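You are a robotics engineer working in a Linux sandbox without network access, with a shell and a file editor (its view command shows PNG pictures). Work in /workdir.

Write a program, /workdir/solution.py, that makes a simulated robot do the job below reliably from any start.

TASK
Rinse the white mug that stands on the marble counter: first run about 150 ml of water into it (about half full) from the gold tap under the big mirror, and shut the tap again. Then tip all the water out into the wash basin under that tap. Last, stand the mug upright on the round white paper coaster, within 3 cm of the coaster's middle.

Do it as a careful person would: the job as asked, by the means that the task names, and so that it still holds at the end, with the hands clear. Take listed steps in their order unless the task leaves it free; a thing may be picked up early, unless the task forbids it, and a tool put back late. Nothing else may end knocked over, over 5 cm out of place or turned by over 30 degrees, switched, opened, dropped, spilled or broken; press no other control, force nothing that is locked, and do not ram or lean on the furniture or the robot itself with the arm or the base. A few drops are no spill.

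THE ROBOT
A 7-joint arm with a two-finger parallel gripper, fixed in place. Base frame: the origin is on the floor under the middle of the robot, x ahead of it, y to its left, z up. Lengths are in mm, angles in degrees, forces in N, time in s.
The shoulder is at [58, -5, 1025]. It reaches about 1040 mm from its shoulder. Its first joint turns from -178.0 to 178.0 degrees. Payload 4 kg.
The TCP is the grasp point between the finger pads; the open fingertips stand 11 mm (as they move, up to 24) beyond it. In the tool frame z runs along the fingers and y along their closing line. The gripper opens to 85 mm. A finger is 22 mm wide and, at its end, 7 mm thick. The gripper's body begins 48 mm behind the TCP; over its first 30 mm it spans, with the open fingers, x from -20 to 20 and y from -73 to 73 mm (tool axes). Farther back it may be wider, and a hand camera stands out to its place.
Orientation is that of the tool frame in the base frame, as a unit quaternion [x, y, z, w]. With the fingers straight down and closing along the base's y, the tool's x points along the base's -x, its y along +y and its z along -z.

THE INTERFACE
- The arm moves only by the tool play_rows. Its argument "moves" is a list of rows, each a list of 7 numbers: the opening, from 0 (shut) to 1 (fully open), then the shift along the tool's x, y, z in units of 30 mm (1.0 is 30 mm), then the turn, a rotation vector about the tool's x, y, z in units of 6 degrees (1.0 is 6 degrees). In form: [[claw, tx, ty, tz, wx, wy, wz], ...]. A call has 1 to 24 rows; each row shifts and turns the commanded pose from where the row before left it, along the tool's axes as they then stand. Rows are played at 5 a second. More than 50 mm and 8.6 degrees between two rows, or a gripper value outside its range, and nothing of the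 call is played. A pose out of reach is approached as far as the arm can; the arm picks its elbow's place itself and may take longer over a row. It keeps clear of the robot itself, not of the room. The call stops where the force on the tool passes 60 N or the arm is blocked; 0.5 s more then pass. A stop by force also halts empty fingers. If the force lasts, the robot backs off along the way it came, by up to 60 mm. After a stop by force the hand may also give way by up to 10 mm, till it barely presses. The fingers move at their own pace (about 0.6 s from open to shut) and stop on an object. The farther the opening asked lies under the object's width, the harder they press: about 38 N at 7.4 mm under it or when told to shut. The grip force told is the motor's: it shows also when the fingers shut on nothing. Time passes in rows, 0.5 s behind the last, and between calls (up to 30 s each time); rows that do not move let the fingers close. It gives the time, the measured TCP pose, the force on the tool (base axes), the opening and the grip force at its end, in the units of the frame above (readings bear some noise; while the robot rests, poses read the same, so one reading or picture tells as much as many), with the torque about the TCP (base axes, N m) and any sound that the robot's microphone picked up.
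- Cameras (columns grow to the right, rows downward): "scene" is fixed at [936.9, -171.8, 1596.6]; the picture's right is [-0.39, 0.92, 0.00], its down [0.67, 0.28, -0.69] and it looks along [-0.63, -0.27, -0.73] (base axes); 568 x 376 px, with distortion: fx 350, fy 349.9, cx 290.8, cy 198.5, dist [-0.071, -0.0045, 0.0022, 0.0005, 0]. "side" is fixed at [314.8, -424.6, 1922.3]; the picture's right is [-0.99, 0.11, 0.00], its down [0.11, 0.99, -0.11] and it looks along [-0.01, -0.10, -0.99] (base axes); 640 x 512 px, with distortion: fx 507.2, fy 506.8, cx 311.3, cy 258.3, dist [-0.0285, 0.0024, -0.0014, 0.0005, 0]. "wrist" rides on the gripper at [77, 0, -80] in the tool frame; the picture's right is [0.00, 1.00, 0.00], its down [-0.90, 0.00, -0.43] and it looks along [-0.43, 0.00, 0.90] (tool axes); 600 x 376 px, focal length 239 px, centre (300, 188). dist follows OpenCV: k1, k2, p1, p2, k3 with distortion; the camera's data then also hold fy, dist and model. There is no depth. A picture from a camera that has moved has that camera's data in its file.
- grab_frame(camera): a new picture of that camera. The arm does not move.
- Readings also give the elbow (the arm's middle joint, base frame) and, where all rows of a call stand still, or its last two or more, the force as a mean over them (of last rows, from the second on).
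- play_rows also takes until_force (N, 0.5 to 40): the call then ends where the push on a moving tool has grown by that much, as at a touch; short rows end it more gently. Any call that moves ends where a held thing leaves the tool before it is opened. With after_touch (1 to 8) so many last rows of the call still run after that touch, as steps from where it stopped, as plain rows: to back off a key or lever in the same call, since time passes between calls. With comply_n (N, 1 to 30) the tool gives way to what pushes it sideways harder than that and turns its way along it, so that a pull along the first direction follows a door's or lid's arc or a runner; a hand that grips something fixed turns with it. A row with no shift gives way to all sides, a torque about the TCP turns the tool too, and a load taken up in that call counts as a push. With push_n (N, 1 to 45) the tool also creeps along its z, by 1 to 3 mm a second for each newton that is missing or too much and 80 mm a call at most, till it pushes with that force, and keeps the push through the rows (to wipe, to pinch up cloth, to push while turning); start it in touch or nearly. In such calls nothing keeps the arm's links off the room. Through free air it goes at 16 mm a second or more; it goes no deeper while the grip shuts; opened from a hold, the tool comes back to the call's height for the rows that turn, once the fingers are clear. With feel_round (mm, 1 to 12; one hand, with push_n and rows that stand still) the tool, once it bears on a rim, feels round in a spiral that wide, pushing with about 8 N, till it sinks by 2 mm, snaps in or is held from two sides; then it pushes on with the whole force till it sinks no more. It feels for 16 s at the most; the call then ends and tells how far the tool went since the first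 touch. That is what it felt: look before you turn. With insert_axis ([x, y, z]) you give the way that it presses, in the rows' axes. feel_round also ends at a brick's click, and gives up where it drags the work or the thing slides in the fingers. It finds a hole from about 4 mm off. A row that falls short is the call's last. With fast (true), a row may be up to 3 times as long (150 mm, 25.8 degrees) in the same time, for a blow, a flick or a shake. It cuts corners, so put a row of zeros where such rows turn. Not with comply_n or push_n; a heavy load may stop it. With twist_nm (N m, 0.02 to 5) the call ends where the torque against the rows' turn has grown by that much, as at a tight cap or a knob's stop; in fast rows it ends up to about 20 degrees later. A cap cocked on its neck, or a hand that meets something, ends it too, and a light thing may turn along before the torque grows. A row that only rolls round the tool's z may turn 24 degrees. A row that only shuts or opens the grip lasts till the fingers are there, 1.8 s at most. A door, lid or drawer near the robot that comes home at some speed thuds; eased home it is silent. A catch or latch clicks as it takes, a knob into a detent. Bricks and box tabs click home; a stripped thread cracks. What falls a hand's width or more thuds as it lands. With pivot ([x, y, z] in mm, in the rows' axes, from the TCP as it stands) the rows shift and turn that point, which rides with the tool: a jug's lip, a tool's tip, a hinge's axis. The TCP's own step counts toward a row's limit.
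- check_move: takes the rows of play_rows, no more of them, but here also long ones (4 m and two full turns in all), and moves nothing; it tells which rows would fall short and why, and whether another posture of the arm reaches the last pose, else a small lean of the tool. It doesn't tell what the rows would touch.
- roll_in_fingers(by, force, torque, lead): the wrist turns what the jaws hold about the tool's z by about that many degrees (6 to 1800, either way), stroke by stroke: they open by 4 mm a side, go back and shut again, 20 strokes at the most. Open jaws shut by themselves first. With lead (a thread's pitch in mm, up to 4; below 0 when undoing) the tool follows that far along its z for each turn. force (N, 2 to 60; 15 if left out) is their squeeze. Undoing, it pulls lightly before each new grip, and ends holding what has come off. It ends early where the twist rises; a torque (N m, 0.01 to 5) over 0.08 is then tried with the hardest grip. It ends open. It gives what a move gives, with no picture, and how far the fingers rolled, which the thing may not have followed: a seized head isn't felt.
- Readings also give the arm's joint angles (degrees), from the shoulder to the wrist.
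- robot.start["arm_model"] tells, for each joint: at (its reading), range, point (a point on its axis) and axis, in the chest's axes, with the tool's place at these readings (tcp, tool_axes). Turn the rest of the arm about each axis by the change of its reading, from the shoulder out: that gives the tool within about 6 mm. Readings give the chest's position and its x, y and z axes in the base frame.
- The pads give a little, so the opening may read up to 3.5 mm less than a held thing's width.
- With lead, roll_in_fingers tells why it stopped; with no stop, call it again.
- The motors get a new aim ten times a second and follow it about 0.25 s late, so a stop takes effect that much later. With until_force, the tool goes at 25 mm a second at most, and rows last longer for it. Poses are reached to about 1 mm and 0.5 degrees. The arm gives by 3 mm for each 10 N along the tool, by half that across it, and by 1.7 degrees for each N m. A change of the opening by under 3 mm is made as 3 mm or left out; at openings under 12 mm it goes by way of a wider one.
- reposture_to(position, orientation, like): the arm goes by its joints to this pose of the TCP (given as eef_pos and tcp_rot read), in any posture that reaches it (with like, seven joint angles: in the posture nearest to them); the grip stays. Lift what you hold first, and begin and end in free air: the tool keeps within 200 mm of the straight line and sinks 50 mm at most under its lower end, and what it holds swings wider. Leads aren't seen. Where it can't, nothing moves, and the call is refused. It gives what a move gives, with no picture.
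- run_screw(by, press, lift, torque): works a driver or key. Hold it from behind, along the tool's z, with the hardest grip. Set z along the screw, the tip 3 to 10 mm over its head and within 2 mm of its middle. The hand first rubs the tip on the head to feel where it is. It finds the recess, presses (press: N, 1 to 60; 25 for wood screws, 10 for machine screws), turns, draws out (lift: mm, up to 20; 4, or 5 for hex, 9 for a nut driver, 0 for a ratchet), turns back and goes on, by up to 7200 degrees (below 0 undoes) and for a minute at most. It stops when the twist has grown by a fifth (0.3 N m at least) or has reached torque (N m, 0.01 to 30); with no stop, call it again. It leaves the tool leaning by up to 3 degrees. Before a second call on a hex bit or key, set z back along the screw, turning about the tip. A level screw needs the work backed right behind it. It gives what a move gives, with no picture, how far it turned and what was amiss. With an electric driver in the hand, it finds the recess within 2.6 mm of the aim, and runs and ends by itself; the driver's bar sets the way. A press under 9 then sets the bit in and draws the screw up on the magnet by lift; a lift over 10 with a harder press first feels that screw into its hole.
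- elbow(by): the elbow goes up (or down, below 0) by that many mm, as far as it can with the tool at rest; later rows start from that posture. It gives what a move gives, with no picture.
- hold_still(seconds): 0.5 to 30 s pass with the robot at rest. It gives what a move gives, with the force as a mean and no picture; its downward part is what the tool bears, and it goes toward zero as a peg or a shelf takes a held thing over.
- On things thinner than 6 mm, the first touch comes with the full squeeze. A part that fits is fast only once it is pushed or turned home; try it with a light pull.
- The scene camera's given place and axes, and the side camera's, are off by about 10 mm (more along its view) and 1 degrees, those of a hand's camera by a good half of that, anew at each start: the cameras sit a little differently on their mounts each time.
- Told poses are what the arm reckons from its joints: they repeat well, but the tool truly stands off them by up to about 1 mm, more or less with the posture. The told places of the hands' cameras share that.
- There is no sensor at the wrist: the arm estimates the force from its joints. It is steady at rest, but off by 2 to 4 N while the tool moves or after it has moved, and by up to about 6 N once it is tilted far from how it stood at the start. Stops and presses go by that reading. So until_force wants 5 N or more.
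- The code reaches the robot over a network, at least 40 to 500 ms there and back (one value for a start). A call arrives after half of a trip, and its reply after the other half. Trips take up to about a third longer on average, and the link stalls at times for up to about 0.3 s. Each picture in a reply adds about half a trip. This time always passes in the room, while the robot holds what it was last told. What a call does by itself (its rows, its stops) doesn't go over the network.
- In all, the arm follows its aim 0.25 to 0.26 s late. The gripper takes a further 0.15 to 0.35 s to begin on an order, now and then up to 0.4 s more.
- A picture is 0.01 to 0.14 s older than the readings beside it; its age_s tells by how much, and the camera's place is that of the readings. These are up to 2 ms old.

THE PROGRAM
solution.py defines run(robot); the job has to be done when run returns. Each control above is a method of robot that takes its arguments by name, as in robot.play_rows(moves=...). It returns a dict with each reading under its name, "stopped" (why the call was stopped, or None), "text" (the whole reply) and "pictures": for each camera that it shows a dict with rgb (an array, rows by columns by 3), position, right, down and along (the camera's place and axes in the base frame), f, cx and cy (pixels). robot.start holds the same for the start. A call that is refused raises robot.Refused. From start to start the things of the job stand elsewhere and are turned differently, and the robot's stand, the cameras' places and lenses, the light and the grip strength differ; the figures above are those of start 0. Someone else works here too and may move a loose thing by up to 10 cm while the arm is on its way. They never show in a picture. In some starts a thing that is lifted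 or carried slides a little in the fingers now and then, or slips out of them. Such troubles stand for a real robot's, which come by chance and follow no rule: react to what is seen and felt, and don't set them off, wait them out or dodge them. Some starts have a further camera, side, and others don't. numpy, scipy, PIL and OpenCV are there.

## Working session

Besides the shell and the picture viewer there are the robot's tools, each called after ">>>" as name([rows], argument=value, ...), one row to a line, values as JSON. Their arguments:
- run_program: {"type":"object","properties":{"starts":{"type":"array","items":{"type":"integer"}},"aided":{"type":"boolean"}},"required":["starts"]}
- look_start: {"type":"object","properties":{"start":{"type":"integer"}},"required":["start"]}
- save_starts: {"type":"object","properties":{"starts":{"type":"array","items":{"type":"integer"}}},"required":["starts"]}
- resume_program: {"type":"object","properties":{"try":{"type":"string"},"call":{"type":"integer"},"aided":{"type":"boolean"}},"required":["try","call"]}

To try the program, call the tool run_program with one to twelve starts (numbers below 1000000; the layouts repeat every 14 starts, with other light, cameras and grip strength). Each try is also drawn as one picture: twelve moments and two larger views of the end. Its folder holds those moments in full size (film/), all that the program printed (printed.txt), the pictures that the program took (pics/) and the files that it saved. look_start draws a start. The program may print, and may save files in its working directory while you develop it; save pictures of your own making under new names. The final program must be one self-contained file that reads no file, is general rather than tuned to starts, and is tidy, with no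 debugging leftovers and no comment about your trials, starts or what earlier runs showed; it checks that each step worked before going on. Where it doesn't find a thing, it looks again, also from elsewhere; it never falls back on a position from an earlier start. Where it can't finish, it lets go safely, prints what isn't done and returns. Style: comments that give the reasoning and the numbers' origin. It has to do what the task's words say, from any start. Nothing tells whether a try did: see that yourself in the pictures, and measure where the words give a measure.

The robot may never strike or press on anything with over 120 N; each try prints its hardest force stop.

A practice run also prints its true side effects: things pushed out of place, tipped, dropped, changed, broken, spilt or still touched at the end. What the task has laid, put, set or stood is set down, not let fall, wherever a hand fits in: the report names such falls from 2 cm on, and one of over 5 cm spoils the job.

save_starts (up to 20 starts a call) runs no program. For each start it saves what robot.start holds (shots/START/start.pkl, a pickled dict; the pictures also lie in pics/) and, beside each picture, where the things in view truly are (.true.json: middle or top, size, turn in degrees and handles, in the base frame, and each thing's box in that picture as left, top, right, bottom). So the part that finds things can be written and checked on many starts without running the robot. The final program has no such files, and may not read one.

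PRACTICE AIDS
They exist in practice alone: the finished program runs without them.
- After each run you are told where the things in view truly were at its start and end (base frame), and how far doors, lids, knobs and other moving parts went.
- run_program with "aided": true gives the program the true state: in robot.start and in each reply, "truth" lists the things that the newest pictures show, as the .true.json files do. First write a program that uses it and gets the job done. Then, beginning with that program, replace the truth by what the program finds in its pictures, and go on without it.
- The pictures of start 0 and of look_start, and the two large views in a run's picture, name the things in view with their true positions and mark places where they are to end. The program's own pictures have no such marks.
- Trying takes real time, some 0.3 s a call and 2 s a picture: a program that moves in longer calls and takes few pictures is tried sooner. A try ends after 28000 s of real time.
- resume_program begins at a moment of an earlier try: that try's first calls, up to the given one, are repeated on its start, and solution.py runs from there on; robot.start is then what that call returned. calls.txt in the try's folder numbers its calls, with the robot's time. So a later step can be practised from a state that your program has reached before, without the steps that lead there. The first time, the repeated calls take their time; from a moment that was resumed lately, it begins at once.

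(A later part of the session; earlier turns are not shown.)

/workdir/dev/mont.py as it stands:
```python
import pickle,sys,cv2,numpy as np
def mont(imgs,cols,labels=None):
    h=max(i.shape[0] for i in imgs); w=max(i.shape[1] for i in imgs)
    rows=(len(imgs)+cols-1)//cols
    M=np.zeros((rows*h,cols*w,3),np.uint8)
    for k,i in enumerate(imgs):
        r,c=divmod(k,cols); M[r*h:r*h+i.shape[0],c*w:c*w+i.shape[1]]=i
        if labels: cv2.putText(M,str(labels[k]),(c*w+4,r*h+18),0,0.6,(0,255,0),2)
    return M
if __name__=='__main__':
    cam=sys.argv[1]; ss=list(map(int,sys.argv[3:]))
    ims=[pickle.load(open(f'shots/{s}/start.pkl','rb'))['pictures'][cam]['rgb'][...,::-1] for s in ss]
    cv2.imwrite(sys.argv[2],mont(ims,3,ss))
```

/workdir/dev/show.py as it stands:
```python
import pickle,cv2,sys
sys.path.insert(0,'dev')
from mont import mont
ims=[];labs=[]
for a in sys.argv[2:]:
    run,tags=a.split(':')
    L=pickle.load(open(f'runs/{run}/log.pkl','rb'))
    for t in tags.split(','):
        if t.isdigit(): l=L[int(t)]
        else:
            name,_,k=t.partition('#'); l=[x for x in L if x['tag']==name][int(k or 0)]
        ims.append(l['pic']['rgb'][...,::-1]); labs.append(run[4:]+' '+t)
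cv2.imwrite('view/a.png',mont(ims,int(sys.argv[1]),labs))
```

>>> run_program(starts=[27,28,29,30,31,32,33,34,35,36,37,38], aided=true)

```text
start 27: the program ran to its end; ended at 215 s after 104 calls; force stops 0; side effects: none; picture: runs/020_start27/film.png
truly, at the start (base frame, mm): mug middle [643.0, -428.0, 867.0], turned 180.0 degrees; wash basin middle [221.0, -624.0, 601.0], turned -180.0 degrees; right coaster top [628.0, -571.0, 820.0], turned -92.0 degrees
truly, at the end (base frame, mm): mug middle [613.0, -574.0, 868.0], turned -174.0 degrees; wash basin middle [221.0, -624.0, 601.0], turned -180.0 degrees; right coaster top [628.0, -571.0, 820.0], turned -92.0 degrees; paper coaster middle [628.0, -571.0, 820.0], turned -113.0 degrees
truly, parts that move: basin tap knob turns from 0 (shut) to 90 (open) degrees: 0 at the start, 0 to 18.3 on the way, 0.1 at the end; bamboo box drawer slides from 0 (shut) to 150 (open) mm: 0 at the start, 0 to 0 on the way, 0 at the end; wash basin stopper turns from 0 (shut) to 90 (open) degrees: 90 at the start, 90 to 90 on the way, 90 at the end
turn_knob True knob 19.7
catch_water 152.770 knob 19.7
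turn_knob False knob 1.5
water 144
The mug is rinsed and stands on the coaster.
t 214.8

start 28: the program ran to its end; ended at 217 s after 104 calls; force stops 0; side effects: none; picture: runs/020_start28/film.png
truly, at the start (base frame, mm): mug middle [517.0, -416.0, 867.0], turned 180.0 degrees; wash basin middle [171.0, -624.0, 601.0], turned 180.0 degrees; right coaster top [676.0, -440.0, 820.0], turned 164.0 degrees
truly, at the end (base frame, mm): mug middle [662.0, -442.0, 868.0], turned -176.0 degrees; wash basin middle [171.0, -624.0, 601.0], turned 180.0 degrees; right coaster top [676.0, -440.0, 820.0], turned 164.0 degrees; paper coaster middle [676.0, -440.0, 820.0], turned 143.0 degrees; drinking glass middle [820.0, -373.0, 864.0], turned 180.0 degrees; polishing cloth middle [642.0, -771.0, 919.0], its own corners [[749.0, -863.0, 921.0], [534.0, -864.0, 921.0], [529.0, -859.0, 918.0], [771.0, -899.0, 918.0]], 54% lying open
truly, parts that move: basin tap knob turns from 0 (shut) to 90 (open) degrees: 0 at the start, 0 to 18.7 on the way, 0 at the end; bamboo box drawer slides from 0 (shut) to 150 (open) mm: 0 at the start, 0 to 0 on the way, 0 at the end; wash basin stopper turns from 0 (shut) to 90 (open) degrees: 90 at the start, 90 to 90 on the way, 90 at the end; top supply drawer slides from 0 (shut) to 360 (open) mm: 0 at the start, 0 to 0 on the way, 0 at the end; left cleaning cupboard door turns from 0 (shut) to 100 (open) degrees: 0 at the start, 0 to 0 on the way, 0 at the end; top narrow drawer slides from 0 (shut) to 360 (open) mm: 0 at the start, 0 to 0 on the way, 0 at the end
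turn_knob True knob 19.8
catch_water 159.928 knob 19.8
turn_knob False knob 1.4
water 147
The mug is rinsed and stands on the coaster.
t 216.4

start 29: the program ran to its end; ended at 258 s after 129 calls; force stops 0; side effects: none; picture: runs/020_start29/film.png
truly, at the start (base frame, mm): mug middle [679.0, 126.0, 867.0], turned -135.0 degrees; wash basin middle [350.0, -462.0, 601.0], turned -135.0 degrees; right coaster top [602.0, -156.0, 820.0], turned -152.0 degrees
truly, at the end (base frame, mm): mug middle [601.0, -166.0, 868.0], turned -129.0 degrees; wash basin middle [350.0, -462.0, 601.0], turned -135.0 degrees; right coaster top [602.0, -156.0, 820.0], turned -152.0 degrees; paper coaster middle [602.0, -156.0, 820.0], turned -173.0 degrees
truly, parts that move: bamboo box drawer slides from 0 (shut) to 150 (open) mm: 0 at the start, 0 to 0 on the way, 0 at the end; basin tap knob turns from 0 (shut) to 90 (open) degrees: 0 at the start, 0 to 18.8 on the way, 0 at the end; wash basin stopper turns from 0 (shut) to 90 (open) degrees: 90 at the start, 90 to 90 on the way, 90 at the end
turn_knob True knob 19.8
catch_water 150.846 knob 19.8
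turn_knob False knob 1.3
water 146
The mug is rinsed and stands on the coaster.
t 258.0

start 30: the program ran to its end; ended at 219 s after 107 calls; force stops 0; side effects: none; picture: runs/020_start30/film.png
truly, at the start (base frame, mm): mug middle [515.0, 567.0, 867.0], turned -90.0 degrees; wash basin middle [674.0, 221.0, 601.0], turned -90.0 degrees; right coaster top [595.0, 692.0, 820.0], turned -127.0 degrees
truly, at the end (base frame, mm): mug middle [596.0, 677.0, 868.0], turned -89.0 degrees; wash basin middle [674.0, 221.0, 601.0], turned -90.0 degrees; right coaster top [595.0, 692.0, 820.0], turned -127.0 degrees; paper coaster middle [595.0, 692.0, 820.0], turned -147.0 degrees; polishing cloth middle [821.0, 692.0, 919.0], its own corners [[912.0, 799.0, 921.0], [914.0, 584.0, 921.0], [909.0, 579.0, 918.0], [949.0, 821.0, 918.0]], 54% lying open; drinking glass middle [546.0, 870.0, 864.0], turned -90.0 degrees; bamboo box drawer middle [802.0, 704.0, 853.0], slid to 0.0 (shut 0.0, open 150.0)
truly, parts that move: bamboo box drawer slides from 0 (shut) to 150 (open) mm: 0 at the start, 0 to 0 on the way, 0 at the end; basin tap knob turns from 0 (shut) to 90 (open) degrees: 0 at the start, 0 to 18.6 on the way, -0 at the end; wash basin stopper turns from 0 (shut) to 90 (open) degrees: 90 at the start, 90 to 90 on the way, 90 at the end; left cleaning cupboard door turns from 0 (shut) to 100 (open) degrees: 0 at the start, 0 to 0 on the way, 0 at the end; top narrow drawer slides from 0 (shut) to 360 (open) mm: 0 at the start, 0 to 0 on the way, 0 at the end
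turn_knob True knob 19.3
catch_water 159.765 knob 19.3
turn_knob False knob 1.0
water 152
The mug is rinsed and stands on the coaster.
t 219.0

start 31: the program ran to its end; ended at 347 s after 167 calls; force stops 0; side effects: none; picture: runs/020_start31/film.png
truly, at the start (base frame, mm): mug middle [643.0, -325.0, 867.0], turned 180.0 degrees; wash basin middle [271.0, -574.0, 601.0], turned 180.0 degrees; right coaster top [752.0, -493.0, 820.0], turned -22.0 degrees
truly, at the end (base frame, mm): mug middle [738.0, -493.0, 868.0], turned 175.0 degrees; wash basin middle [271.0, -574.0, 601.0], turned 180.0 degrees; right coaster top [752.0, -493.0, 820.0], turned -22.0 degrees; paper coaster middle [752.0, -493.0, 820.0], turned -43.0 degrees; drinking glass middle [920.0, -334.0, 864.0], turned 180.0 degrees; polishing cloth middle [742.0, -721.0, 919.0], its own corners [[849.0, -813.0, 921.0], [634.0, -814.0, 921.0], [629.0, -810.0, 918.0], [871.0, -849.0, 918.0]], 54% lying open; bamboo box drawer middle [754.0, -702.0, 853.0], slid to 0.0 (shut 0.0, open 150.0)
truly, parts that move: bamboo box drawer slides from 0 (shut) to 150 (open) mm: 0 at the start, 0 to 0 on the way, 0 at the end; basin tap knob turns from 0 (shut) to 90 (open) degrees: 0 at the start, 0 to 18.8 on the way, 0 at the end; wash basin stopper turns from 0 (shut) to 90 (open) degrees: 90 at the start, 90 to 90 on the way, 90 at the end; top supply drawer slides from 0 (shut) to 360 (open) mm: 0 at the start, 0 to 0 on the way, 0 at the end; left cleaning cupboard door turns from 0 (shut) to 100 (open) degrees: 0 at the start, 0 to 0 on the way, 0 at the end; top narrow drawer slides from 0 (shut) to 360 (open) mm: 0 at the start, 0 to 0 on the way, 0 at the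 end
turn_knob True knob 19.8
Trying again, as the mug is not where it was.
turn_knob True knob 14.0
Trying again, as the tap still runs.
turn_knob False knob 1.4
turn_knob True knob 19.6
catch_water 151.746 knob 19.6
turn_knob False knob 1.3
water 143
The mug is rinsed and stands on the coaster.
t 347.0

start 32: the program ran to its end; ended at 295 s after 144 calls; force stops 0; side effects: none; picture: runs/020_start32/film.png
truly, at the start (base frame, mm): mug middle [726.0, -500.0, 867.0], turned 180.0 degrees; wash basin middle [271.0, -674.0, 601.0], turned 180.0 degrees; right coaster top [608.0, -643.0, 820.0], turned 1.0 degrees; hair slide middle [-298.0, -470.0, 840.0], turned 83.0 degrees
truly, at the end (base frame, mm): mug middle [590.0, -645.0, 868.0], turned -177.0 degrees; wash basin middle [271.0, -674.0, 601.0], turned 180.0 degrees; right coaster top [608.0, -643.0, 820.0], turned 1.0 degrees; paper coaster middle [608.0, -643.0, 820.0], turned -20.0 degrees; soap dish middle [420.0, -825.0, 826.0], turned 162.0 degrees; guest soap middle [422.0, -834.0, 835.0], turned -150.0 degrees
truly, parts that move: basin tap knob turns from 0 (shut) to 90 (open) degrees: 0 at the start, 0 to 18.8 on the way, 0.2 at the end; bamboo box drawer slides from 0 (shut) to 150 (open) mm: 0 at the start, 0 to 0 on the way, 0 at the end; wash basin stopper turns from 0 (shut) to 90 (open) degrees: 90 at the start, 90 to 90 on the way, 90 at the end; left cleaning cupboard door turns from 0 (shut) to 100 (open) degrees: 0 at the start, 0 to 0 on the way, 0 at the end; top narrow drawer slides from 0 (shut) to 360 (open) mm: 0 at the start, 0 to 0 on the way, 0 at the end
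turn_knob True knob 19.2
Trying again, as the mug is not where it was.
turn_knob False knob 1.5
turn_knob True knob 19.2
catch_water 150.198 knob 19.2
turn_knob False knob 1.5
water 163
The mug is rinsed and stands on the coaster.
t 294.6

start 33: the program ran to its end; ended at 197 s after 101 calls; force stops 0; side effects: none; picture: runs/020_start33/film.png
truly, at the start (base frame, mm): mug middle [624.0, -493.0, 867.0], turned 180.0 degrees; wash basin middle [221.0, -674.0, 601.0], turned -180.0 degrees; right coaster top [647.0, -593.0, 820.0], turned -163.0 degrees
truly, at the end (base frame, mm): mug middle [639.0, -598.0, 868.0], turned -174.0 degrees; wash basin middle [221.0, -674.0, 601.0], turned -180.0 degrees; right coaster top [647.0, -593.0, 820.0], turned -163.0 degrees; paper coaster middle [647.0, -593.0, 820.0], turned 176.0 degrees; polishing cloth middle [692.0, -821.0, 919.0], its own corners [[799.0, -912.0, 921.0], [585.0, -914.0, 921.0], [580.0, -909.0, 918.0], [822.0, -949.0, 918.0]], 54% lying open
truly, parts that move: basin tap knob turns from 0 (shut) to 90 (open) degrees: 0 at the start, 0 to 18.4 on the way, 0 at the end; bamboo box drawer slides from 0 (shut) to 150 (open) mm: 0 at the start, 0 to 0 on the way, 0 at the end; wash basin stopper turns from 0 (shut) to 90 (open) degrees: 90 at the start, 90 to 90 on the way, 90 at the end
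turn_knob True knob 19.2
catch_water 152.571 knob 19.2
turn_knob False knob 1.2
water 139
The mug is rinsed and stands on the coaster.
t 197.3

start 34: the program ran to its end; ended at 269 s after 143 calls; force stops 0; side effects: none; picture: runs/020_start34/film.png
truly, at the start (base frame, mm): mug middle [684.0, -480.0, 867.0], turned 180.0 degrees; wash basin middle [221.0, -674.0, 601.0], turned 180.0 degrees; right coaster top [576.0, -648.0, 820.0], turned -88.0 degrees
truly, at the end (base frame, mm): mug middle [562.0, -644.0, 868.0], turned 166.0 degrees; wash basin middle [221.0, -674.0, 601.0], turned 180.0 degrees; right coaster top [576.0, -648.0, 820.0], turned -88.0 degrees; paper coaster middle [576.0, -648.0, 820.0], turned -108.0 degrees; soap dish middle [370.0, -825.0, 826.0], turned 162.0 degrees
truly, parts that move: bamboo box drawer slides from 0 (shut) to 150 (open) mm: 0 at the start, 0 to 0 on the way, 0 at the end; basin tap knob turns from 0 (shut) to 90 (open) degrees: 0 at the start, 0 to 17.9 on the way, -0 at the end; wash basin stopper turns from 0 (shut) to 90 (open) degrees: 90 at the start, 90 to 90 on the way, 90 at the end
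turn_knob True knob 18.9
Trying again, as the mug is not where it was.
turn_knob False knob 1.5
turn_knob True knob 19.1
catch_water 145.771 knob 19.1
turn_knob False knob 1.7
water 143
The mug is rinsed and stands on the coaster.
t 268.5

start 35: the program ran to its end; ended at 285 s after 135 calls; force stops 0; side effects: none; picture: runs/020_start35/film.png
truly, at the start (base frame, mm): mug middle [840.0, -237.0, 867.0], turned 180.0 degrees; wash basin middle [321.0, -574.0, 601.0], turned 180.0 degrees; right coaster top [754.0, -412.0, 820.0], turned 166.0 degrees; hand wash pump middle [-300.0, -629.0, 1013.0], slid to -0.0 (shut 0.0, open 13.0)
truly, at the end (base frame, mm): mug middle [736.0, -416.0, 868.0], turned -177.0 degrees; wash basin middle [321.0, -574.0, 601.0], turned 180.0 degrees; right coaster top [754.0, -412.0, 820.0], turned 166.0 degrees; paper coaster middle [754.0, -412.0, 820.0], turned 146.0 degrees
truly, parts that move: hand wash pump slides from 0 (shut) to 13 (open) mm: -0 at the start, -0 to -0 on the way, -0 at the end; basin tap knob turns from 0 (shut) to 90 (open) degrees: 0 at the start, 0 to 17.9 on the way, -0 at the end; bamboo box drawer slides from 0 (shut) to 150 (open) mm: 0 at the start, 0 to 0 on the way, 0 at the end; wash basin stopper turns from 0 (shut) to 90 (open) degrees: 90 at the start, 90 to 90 on the way, 90 at the end; top supply drawer slides from 0 (shut) to 360 (open) mm: 0 at the start, 0 to 0 on the way, 0 at the end; left cleaning cupboard door turns from 0 (shut) to 100 (open) degrees: 0 at the start, 0 to 0 on the way, 0 at the end; top narrow drawer slides from 0 (shut) to 360 (open) mm: 0 at the start, 0 to 0 on the way, 0 at the end
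turn_knob True knob 19.3
catch_water 251.306 knob 19.3
Trying again, as the mug has too little water.
catch_water 47.344 knob 19.3
turn_knob False knob 1.3
water 168
The mug is rinsed and stands on the coaster.
t 285.3

start 36: the program ran to its end; ended at 236 s after 104 calls; force stops 0; side effects: none; picture: runs/020_start36/film.png
truly, at the start (base frame, mm): mug middle [531.0, 231.0, 867.0], turned -90.0 degrees; wash basin middle [574.0, -79.0, 601.0], turned -90.0 degrees; right coaster top [442.0, 464.0, 820.0], turned 22.0 degrees; guest soap middle [734.0, 72.0, 835.0], turned -60.0 degrees; soap dish middle [725.0, 70.0, 826.0], turned -108.0 degrees; polishing cloth middle [721.0, 392.0, 919.0], its own corners [[812.0, 499.0, 921.0], [814.0, 284.0, 921.0], [809.0, 279.0, 918.0], [849.0, 521.0, 918.0]], 54% lying open; paper coaster middle [442.0, 464.0, 820.0], turned 2.0 degrees
truly, at the end (base frame, mm): mug middle [445.0, 449.0, 868.0], turned -84.0 degrees; wash basin middle [574.0, -79.0, 601.0], turned -90.0 degrees; right coaster top [442.0, 464.0, 820.0], turned 22.0 degrees; paper coaster middle [442.0, 464.0, 820.0], turned 2.0 degrees; polishing cloth middle [721.0, 392.0, 919.0], its own corners [[812.0, 499.0, 921.0], [814.0, 284.0, 921.0], [809.0, 279.0, 918.0], [849.0, 521.0, 918.0]], 54% lying open; drinking glass middle [390.0, 617.0, 864.0], turned -90.0 degrees; bamboo box drawer middle [702.0, 404.0, 853.0], slid to 0.0 (shut 0.0, open 150.0)
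truly, parts that move: bamboo box drawer slides from 0 (shut) to 150 (open) mm: 0 at the start, 0 to 0 on the way, 0 at the end; basin tap knob turns from 0 (shut) to 90 (open) degrees: 0 at the start, 0 to 19.1 on the way, -0 at the end; wash basin stopper turns from 0 (shut) to 90 (open) degrees: 90 at the start, 90 to 90 on the way, 90 at the end
turn_knob True knob 19.7
catch_water 165.205 knob 19.7
turn_knob False knob 1.0
water 166
The mug is rinsed and stands on the coaster.
t 236.0

start 37: the program ran to its end; ended at 402 s after 165 calls; force stops 0; side effects: none; picture: runs/020_start37/film.png
truly, at the start (base frame, mm): mug middle [672.0, -608.0, 867.0], turned 180.0 degrees; wash basin middle [271.0, -674.0, 601.0], turned -180.0 degrees; right coaster top [658.0, -501.0, 820.0], turned -44.0 degrees
truly, at the end (base frame, mm): mug middle [647.0, -493.0, 868.0], turned 155.0 degrees; wash basin middle [271.0, -674.0, 601.0], turned -180.0 degrees; right coaster top [658.0, -501.0, 820.0], turned -44.0 degrees; paper coaster middle [658.0, -501.0, 820.0], turned -65.0 degrees
truly, parts that move: bamboo box drawer slides from 0 (shut) to 150 (open) mm: 0 at the start, 0 to 0 on the way, 0 at the end; basin tap knob turns from 0 (shut) to 90 (open) degrees: 0 at the start, 0 to 18.7 on the way, 0.1 at the end; wash basin stopper turns from 0 (shut) to 90 (open) degrees: 90 at the start, 90 to 90 on the way, 90 at the end
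turn_knob True knob 19.3
catch_water 147.936 knob 19.3
turn_knob False knob 1.3
water 138
Trying again, as the mug slipped out of the fingers.
The mug is rinsed and stands on the coaster.
t 401.8

start 38: the program ran to its end; ended at 197 s after 105 calls; force stops 0; side effects: none; picture: runs/020_start38/film.png
truly, at the start (base frame, mm): mug middle [535.0, -354.0, 867.0], turned 180.0 degrees; wash basin middle [171.0, -624.0, 601.0], turned -180.0 degrees; right coaster top [669.0, -486.0, 820.0], turned -170.0 degrees
truly, at the end (base frame, mm): mug middle [656.0, -489.0, 868.0], turned -174.0 degrees; wash basin middle [171.0, -624.0, 601.0], turned -180.0 degrees; right coaster top [669.0, -486.0, 820.0], turned -170.0 degrees; paper coaster middle [669.0, -486.0, 820.0], turned 169.0 degrees; polishing cloth middle [642.0, -771.0, 919.0], its own corners [[749.0, -862.0, 921.0], [535.0, -864.0, 921.0], [530.0, -859.0, 918.0], [772.0, -899.0, 918.0]], 54% lying open; bamboo box drawer middle [655.0, -752.0, 853.0], slid to 0.0 (shut 0.0, open 150.0); drinking glass middle [866.0, -440.0, 864.0], turned 180.0 degrees
truly, parts that move: bamboo box drawer slides from 0 (shut) to 150 (open) mm: 0 at the start, 0 to 0 on the way, 0 at the end; basin tap knob turns from 0 (shut) to 90 (open) degrees: 0 at the start, 0 to 19.1 on the way, 0.2 at the end; wash basin stopper turns from 0 (shut) to 90 (open) degrees: 90 at the start, 90 to 90 on the way, 90 at the end
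turn_knob True knob 19.6
catch_water 157.728 knob 19.6
turn_knob False knob 1.0
water 149
The mug is rinsed and stands on the coaster.
t 196.5
```

```bash
cd /workdir; awk '/> catch/,/find_water/' runs/020_start35/trace.txt | grep -v "> see\|find_held" | sed -E 's/ +/ /g; s/ q \[[^]]*\]//' | cut -c1-120; grep held-nom runs/020_start35/trace.txt | head -4; echo; grep -n "torque" runs/020_start31/trace.txt | cut -c1-220; awk '/> turn_knob -5/,/< turn_knob/' runs/020_start31/trace.txt | head -16 | sed -E 's/ +/ /g' | cut -c1-130
```

```text
94.0 > catch_water [ 95.6 -28.8 822. ] 150.000
96.5 play_ 6 [ 88.2 -27.1 798.7] az160 F [-1.27, -0.62, -3.9] w 78.1 22.6 
98.3 play_ 5 [ 15.5 -0.4 798.7] az160 F [-1.83, -2.18, -4.46] w 78.1 22.9 
100.1 hold_ 0 [ 15.7 -0.4 798.6] az160 F [-1.93, -2.52, -4.08] w 78.1 22.8 
101.8 hold_ 0 [ 15.7 -0.4 798.5] az160 F [-1.93, -2.5, -4.32] w 78.1 22.9 
103.6 hold_ 0 [ 15.6 -0.4 798.6] az160 F [0.0, -0.92, -5.83] w 78.1 23.4 
105.4 hold_ 0 [ 15.5 -0.4 798.6] az160 F [0.25, -0.69, -6.32] w 78.1 22.7 
107.2 play_ 5 [ 88.7 -27.3 798.7] az160 F [-1.53, -0.44, -6.61] w 78.1 22.5 
109.2 play_ 6 [ 98. -30.8 797.8] az160 F [-1.08, 0.4, -4.96] w 78.1 22.2 
109.2 < catch_water 251.306 knob 19.3
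109.2 > park 
112.4 play_ 12 [ -52.7 -120.8 785.2] az160 F [-0.55, -0.21, -3.77] w 78.1 22.7 
112.4 > set_down [ -55. -120. 775.] 160.000
113.8 play_ 3 [ -52.6 -120.7 785.4] az160 F [-0.74, -0.97, -3.49] w 78.1 23.1 
113.8 TRUE #10 mug [ -56.5 -120. 809.5] h2 tilt 0
113.8 held-nominal (f,s,u) [-0.1 -0. 0.2] w 78.1
115.9 play_ 4 [ -52.4 -120.9 762. ] az160 F [-0.58, 0.85, -4.07] w 78.1 22.8 
117.6 play_ 2 [ -52.7 -120.3 750.7] az160 F [-1.7, -2.0, -1.3] w 78.1 23.2 stopped in row 2: the force on the tool chang
119.0 play_ 1 [ -52.5 -120.8 750.8] az160 F [-1.46, 0.19, -1.25] w 85.2 0.0 
121.2 play_ 7 [ 21.6 -148.1 828.4] az160 F [-0.4, -0.28, -1.18] w 85.2 0.1 
121.2 find_water #10 117.898 
152.6 > catch_water [ 95.6 -28.8 822. ] 35.511
155.0 play_ 6 [ 88.7 -26.7 798.7] az160 F [-1.65, -0.31, -5.77] w 77.5 22.8 
156.8 play_ 5 [ 15.2 -0.2 798.9] az160 F [-1.07, 0.49, -5.95] w 77.5 22.9 
158.4 hold_ 0 [ 15.3 -0.2 798.9] az160 F [-1.27, 1.08, -5.95] w 77.5 22.9 
160.2 play_ 5 [ 88.3 -26.7 798.7] az160 F [-0.02, -1.18, -5.17] w 77.5 22.4 
162.3 play_ 6 [ 97.9 -29.9 798.3] az160 F [-1.72, -1.11, -5.33] w 77.5 22.7 
162.3 < catch_water 47.344 knob 19.3
162.3 > park 
165.4 play_ 12 [ -53.3 -121.7 786. ] az161 F [0.24, 0.21, -5.92] w 77.5 22.6 
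165.4 > set_down [ -55. -120. 775.] 160.000
166.8 play_ 3 [ -53.2 -121.6 786.1] az161 F [0.16, 0.96, -5.69] w 77.5 23.3 
166.8 TRUE #16 mug [ -56.5 -121.7 809.5] h4 tilt 0
166.8 held-nominal (f,s,u) [-0.9 -0.2 -0. ] w 77.5
168.9 play_ 4 [ -53.2 -120.9 763.1] az161 F [-1.22, 1.09, -5.44] w 77.5 22.6 
170.7 play_ 2 [ -53.6 -120.8 751.3] az160 F [-3.9, -0.7, -3.3] w 77.5 22.2 stopped in row 2: the force on the tool chang
171.9 play_ 1 [ -53.7 -120.6 751.7] az160 F [-3.11, -0.09, -1.09] w 85.2 0.0 
174.1 play_ 7 [ 19.7 -147.5 828.9] az160 F [-1.84, 0.15, -0.53] w 85.2 0.0 
174.1 find_water #16 167.698 
80.2    held-nominal (f,s,u) [-0.9  0.1 -0.1] w 78.1
94.0    held-nominal (f,s,u) [-0.3 -0.2  0. ] w 78.1
113.8    held-nominal (f,s,u) [-0.1 -0.   0.2] w 78.1
149.4    held-nominal (f,s,u) [-0.  -0.3 -0.2] w 77.5

62:74.2 play_ 9 [110.  171.4 883. ] az104 F [0.3, 0.2, 0.6] w 50.8 33.8 q [-82, 47, 4, 81, -35, 15, 39] stopped in row 3: the torque grew by the amount asked; the commanded pose is now the measured one 
83:100.9 play_ 7 [109.3 171.5 883.3] az91 F [1.1, 3.4, 0.9] w 50.8 34.3 q [-71, 47, 17, 82, -25, 14, 11] stopped in row 7: the torque grew by the amount asked; the commanded pose is now the measured one 
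190:265.2 play_ 9 [109.6 171.6 883.3] az91 F [3.5, 1.3, 0.4] w 50.8 34.2 q [-68, 48, 22, 82, -36, 15, 20] stopped in row 9: the torque grew by the amount asked; the commanded pose is now the measured one 
61.1 > turn_knob -5 0.600
61.1 > park 
63.1 play_ 5 [-314.9 -279.5 1100.3] az158 F [0.98, -0.35, 0.4] w 85.2 0.1 q [-30, 13, 5, 99, -23, 26, 29] 
66.6 repos 0 [ 130.3 -59.8 1080.5] az110 F [0.6, -1.3, 0.8] w 85.2 0.0 q [-83, 5, 6, 109, -26, 30, 37] 
69.0 play_ 9 [121.4 144.3 917.3] az110 F [-0.06, 0.68, 1.31] w 68.4 0.1 q [-89, 41, -2, 85, -34, 18, 47] 
71.5 play_ 5 [111.7 172.2 882.7] az110 F [1.2, 1.5, 0.3] w 68.4 0.0 q [-88, 47, -2, 80, -34, 17, 46] 
72.8 play_ 1 [110.3 171.5 883.1] az110 F [1.91, 2.15, 1.36] w 50.8 33.5 q [-88, 47, -2, 80, -34, 17, 46] 
74.2 play_ 9 [110. 171.4 883. ] az104 F [0.3, 0.2, 0.6] w 50.8 33.8 q [-82, 47, 4, 81, -35, 15, 39] stopped in row 3: the torque g
75.5 play_ 1 [110.3 171.5 883. ] az105 F [-0.51, 0.56, -0.02] w 68.4 0.1 q [-83, 47, 4, 81, -35, 15, 39] 
78.2 play_ 10 [ 132.6 -59.9 1079.7] az105 F [-0.57, 0.36, 1.53] w 68.4 0.0 q [-73, 4, 14, 109, -18, 28, 24] 
79.4 play_ 1 [ 132.6 -59.8 1079.6] az105 F [-0.27, -0.47, 1.23] w 85.2 0.0 q [-73, 4, 14, 109, -18, 28, 24] 
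84.4 repos 0 [ 119.6 -70.2 1099.8] az140 F [-0.5, 0.1, 0.3] w 85.2 0.1 q [-105, 12, 3, 109, -66, 56, 106] 
86.1 play_ 5 [120. -70.5 979.7] az140 F [0.37, -0.17, -0.71] w 85.2 0.1 q [-106, 24, 2, 120, -84, 50, 134] 
86.1 TRUE #7 mug [-340.3 -210.8 914.5] h-3 tilt 0
86.1 TRUE knob 12.8
86.1 stream_contrast #7 0.184 
```

```bash
cd /workdir; for s in 31 32 34; do grep -B4 "find_mug #[0-9]* None" runs/020_start$s/trace.txt | tail -7 | sed -E 's/F \[[^]]*\] //; s/ +/ /g' | cut -c1-100; done; grep -B3 -A1 "! place" runs/020_start37/trace.txt | cut -c1-200; grep -E "find_body|plan hand" runs/020_start37/trace.txt | cut -c1-150; python3 dev/show.py 3 020_start31:6 020_start32:6 020_start34:6 020_start35:9,10,11
```

```text
26.3 find_mug #3 None 
--
59.2 find_mug #5 [-391.2 -248.6 915. ] 
59.2 find_handle #5 3.000 True ERR [2.1 0.2 0.5] axis 0 handle 3
61.1 play_ 4 [-315.5 -279.4 969. ] az158 w 85.2 0.0 q [-48, 25, -19, 112, -34, 1, 46] 
61.1 TRUE #6 mug [-340.3 -210.8 914.5] h-3 tilt 0
61.1 find_mug #6 None 
31.0 find_mug #3 None 
--
63.2 find_mug #5 [-474.2 -174.2 915. ] 
63.2 find_handle #5 3.000 True ERR [1.9 1.4 0.5] axis 0 handle 3
65.2 play_ 4 [-399.2 -205. 968.6] az158 w 85.0 0.0 q [-47, 43, -6, 75, -32, 23, 47] 
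65.2 TRUE #6 mug [-416.2 -201.7 914.5] h-0 tilt 0
65.2 find_mug #6 None 
26.6 find_mug #3 None 
--
54.9 find_mug #5 [-481.6 -194.4 915. ] 
54.9 find_handle #5 3.000 True ERR [-0.1 2.1 0.5] axis 0 handle 3
56.6 play_ 4 [-406.9 -224.9 968.5] az158 w 85.3 0.0 q [-50, 38, -9, 85, -36, 19, 54] 
56.6 TRUE #6 mug [-428.3 -220.7 914.5] h-2 tilt 0
56.6 find_mug #6 None 
207.3 play_ 8 [-172.9 -141.7  904.7] az160 F [-1.6, -0.8, -0.1] w 27.3 0.0 q [-72, 40, -4, 95, 110, -32, -73] stopped in row 8: the held thing left the tool; the commanded pose is now the measured one
208.9 hold_ 0 [-172.9 -141.6  904.6] az160 F [-1.64, -0.9, 0.26] w 0.0 22.8 q [-72, 40, -4, 95, 110, -32, -73]  
210.6 play_ 1 [-172.9 -141.6  904.7] az160 F [-1.66, -0.89, 0.27] w 85.0 0.0 q [-72, 40, -4, 95, 110, -32, -73]  
210.6 ! place the mug slipped out of the fingers
210.6 > place 
235.8    find_body #22 [-132.5    5.2  718.8] az72 ERR [ 1.   2.1 -0.3] axis 2 handle 117
235.8    plan hand [-153.7  -59.9  725.5] az-108 dip 89 rest z [0.9 0.3 0. ] x [ 0.3 -0.9 -0.4]
252.2    find_body #23 [-131.3    5.6  719.6] az71 ERR [1.7 2.6 0.5] axis 2 handle 117
252.2    plan hand [-153.2  -59.3  726.3] az-109 dip 89 rest z [0.9 0.3 0. ] x [ 0.3 -0.9 -0.4]
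293.3    find_body #27 [  25.1 -114.8  721.6] az20 ERR [1.8 1.3 0.2] axis 1 handle 117
293.3    plan hand [   4.  -122.5  725. ] az-160 dip 47 rest z [0. 0. 1.] x [ 0.9 -0.5  0. ]
319.7    find_body #28 [  25.  -114.5  720.4] az21 ERR [ 1.9  1.2 -0.4] axis 1 handle 117
319.7    plan hand [   4.1 -122.4  724.1] az-159 dip 46 rest z [0. 0. 1.] x [ 0.9 -0.5  0. ]
```

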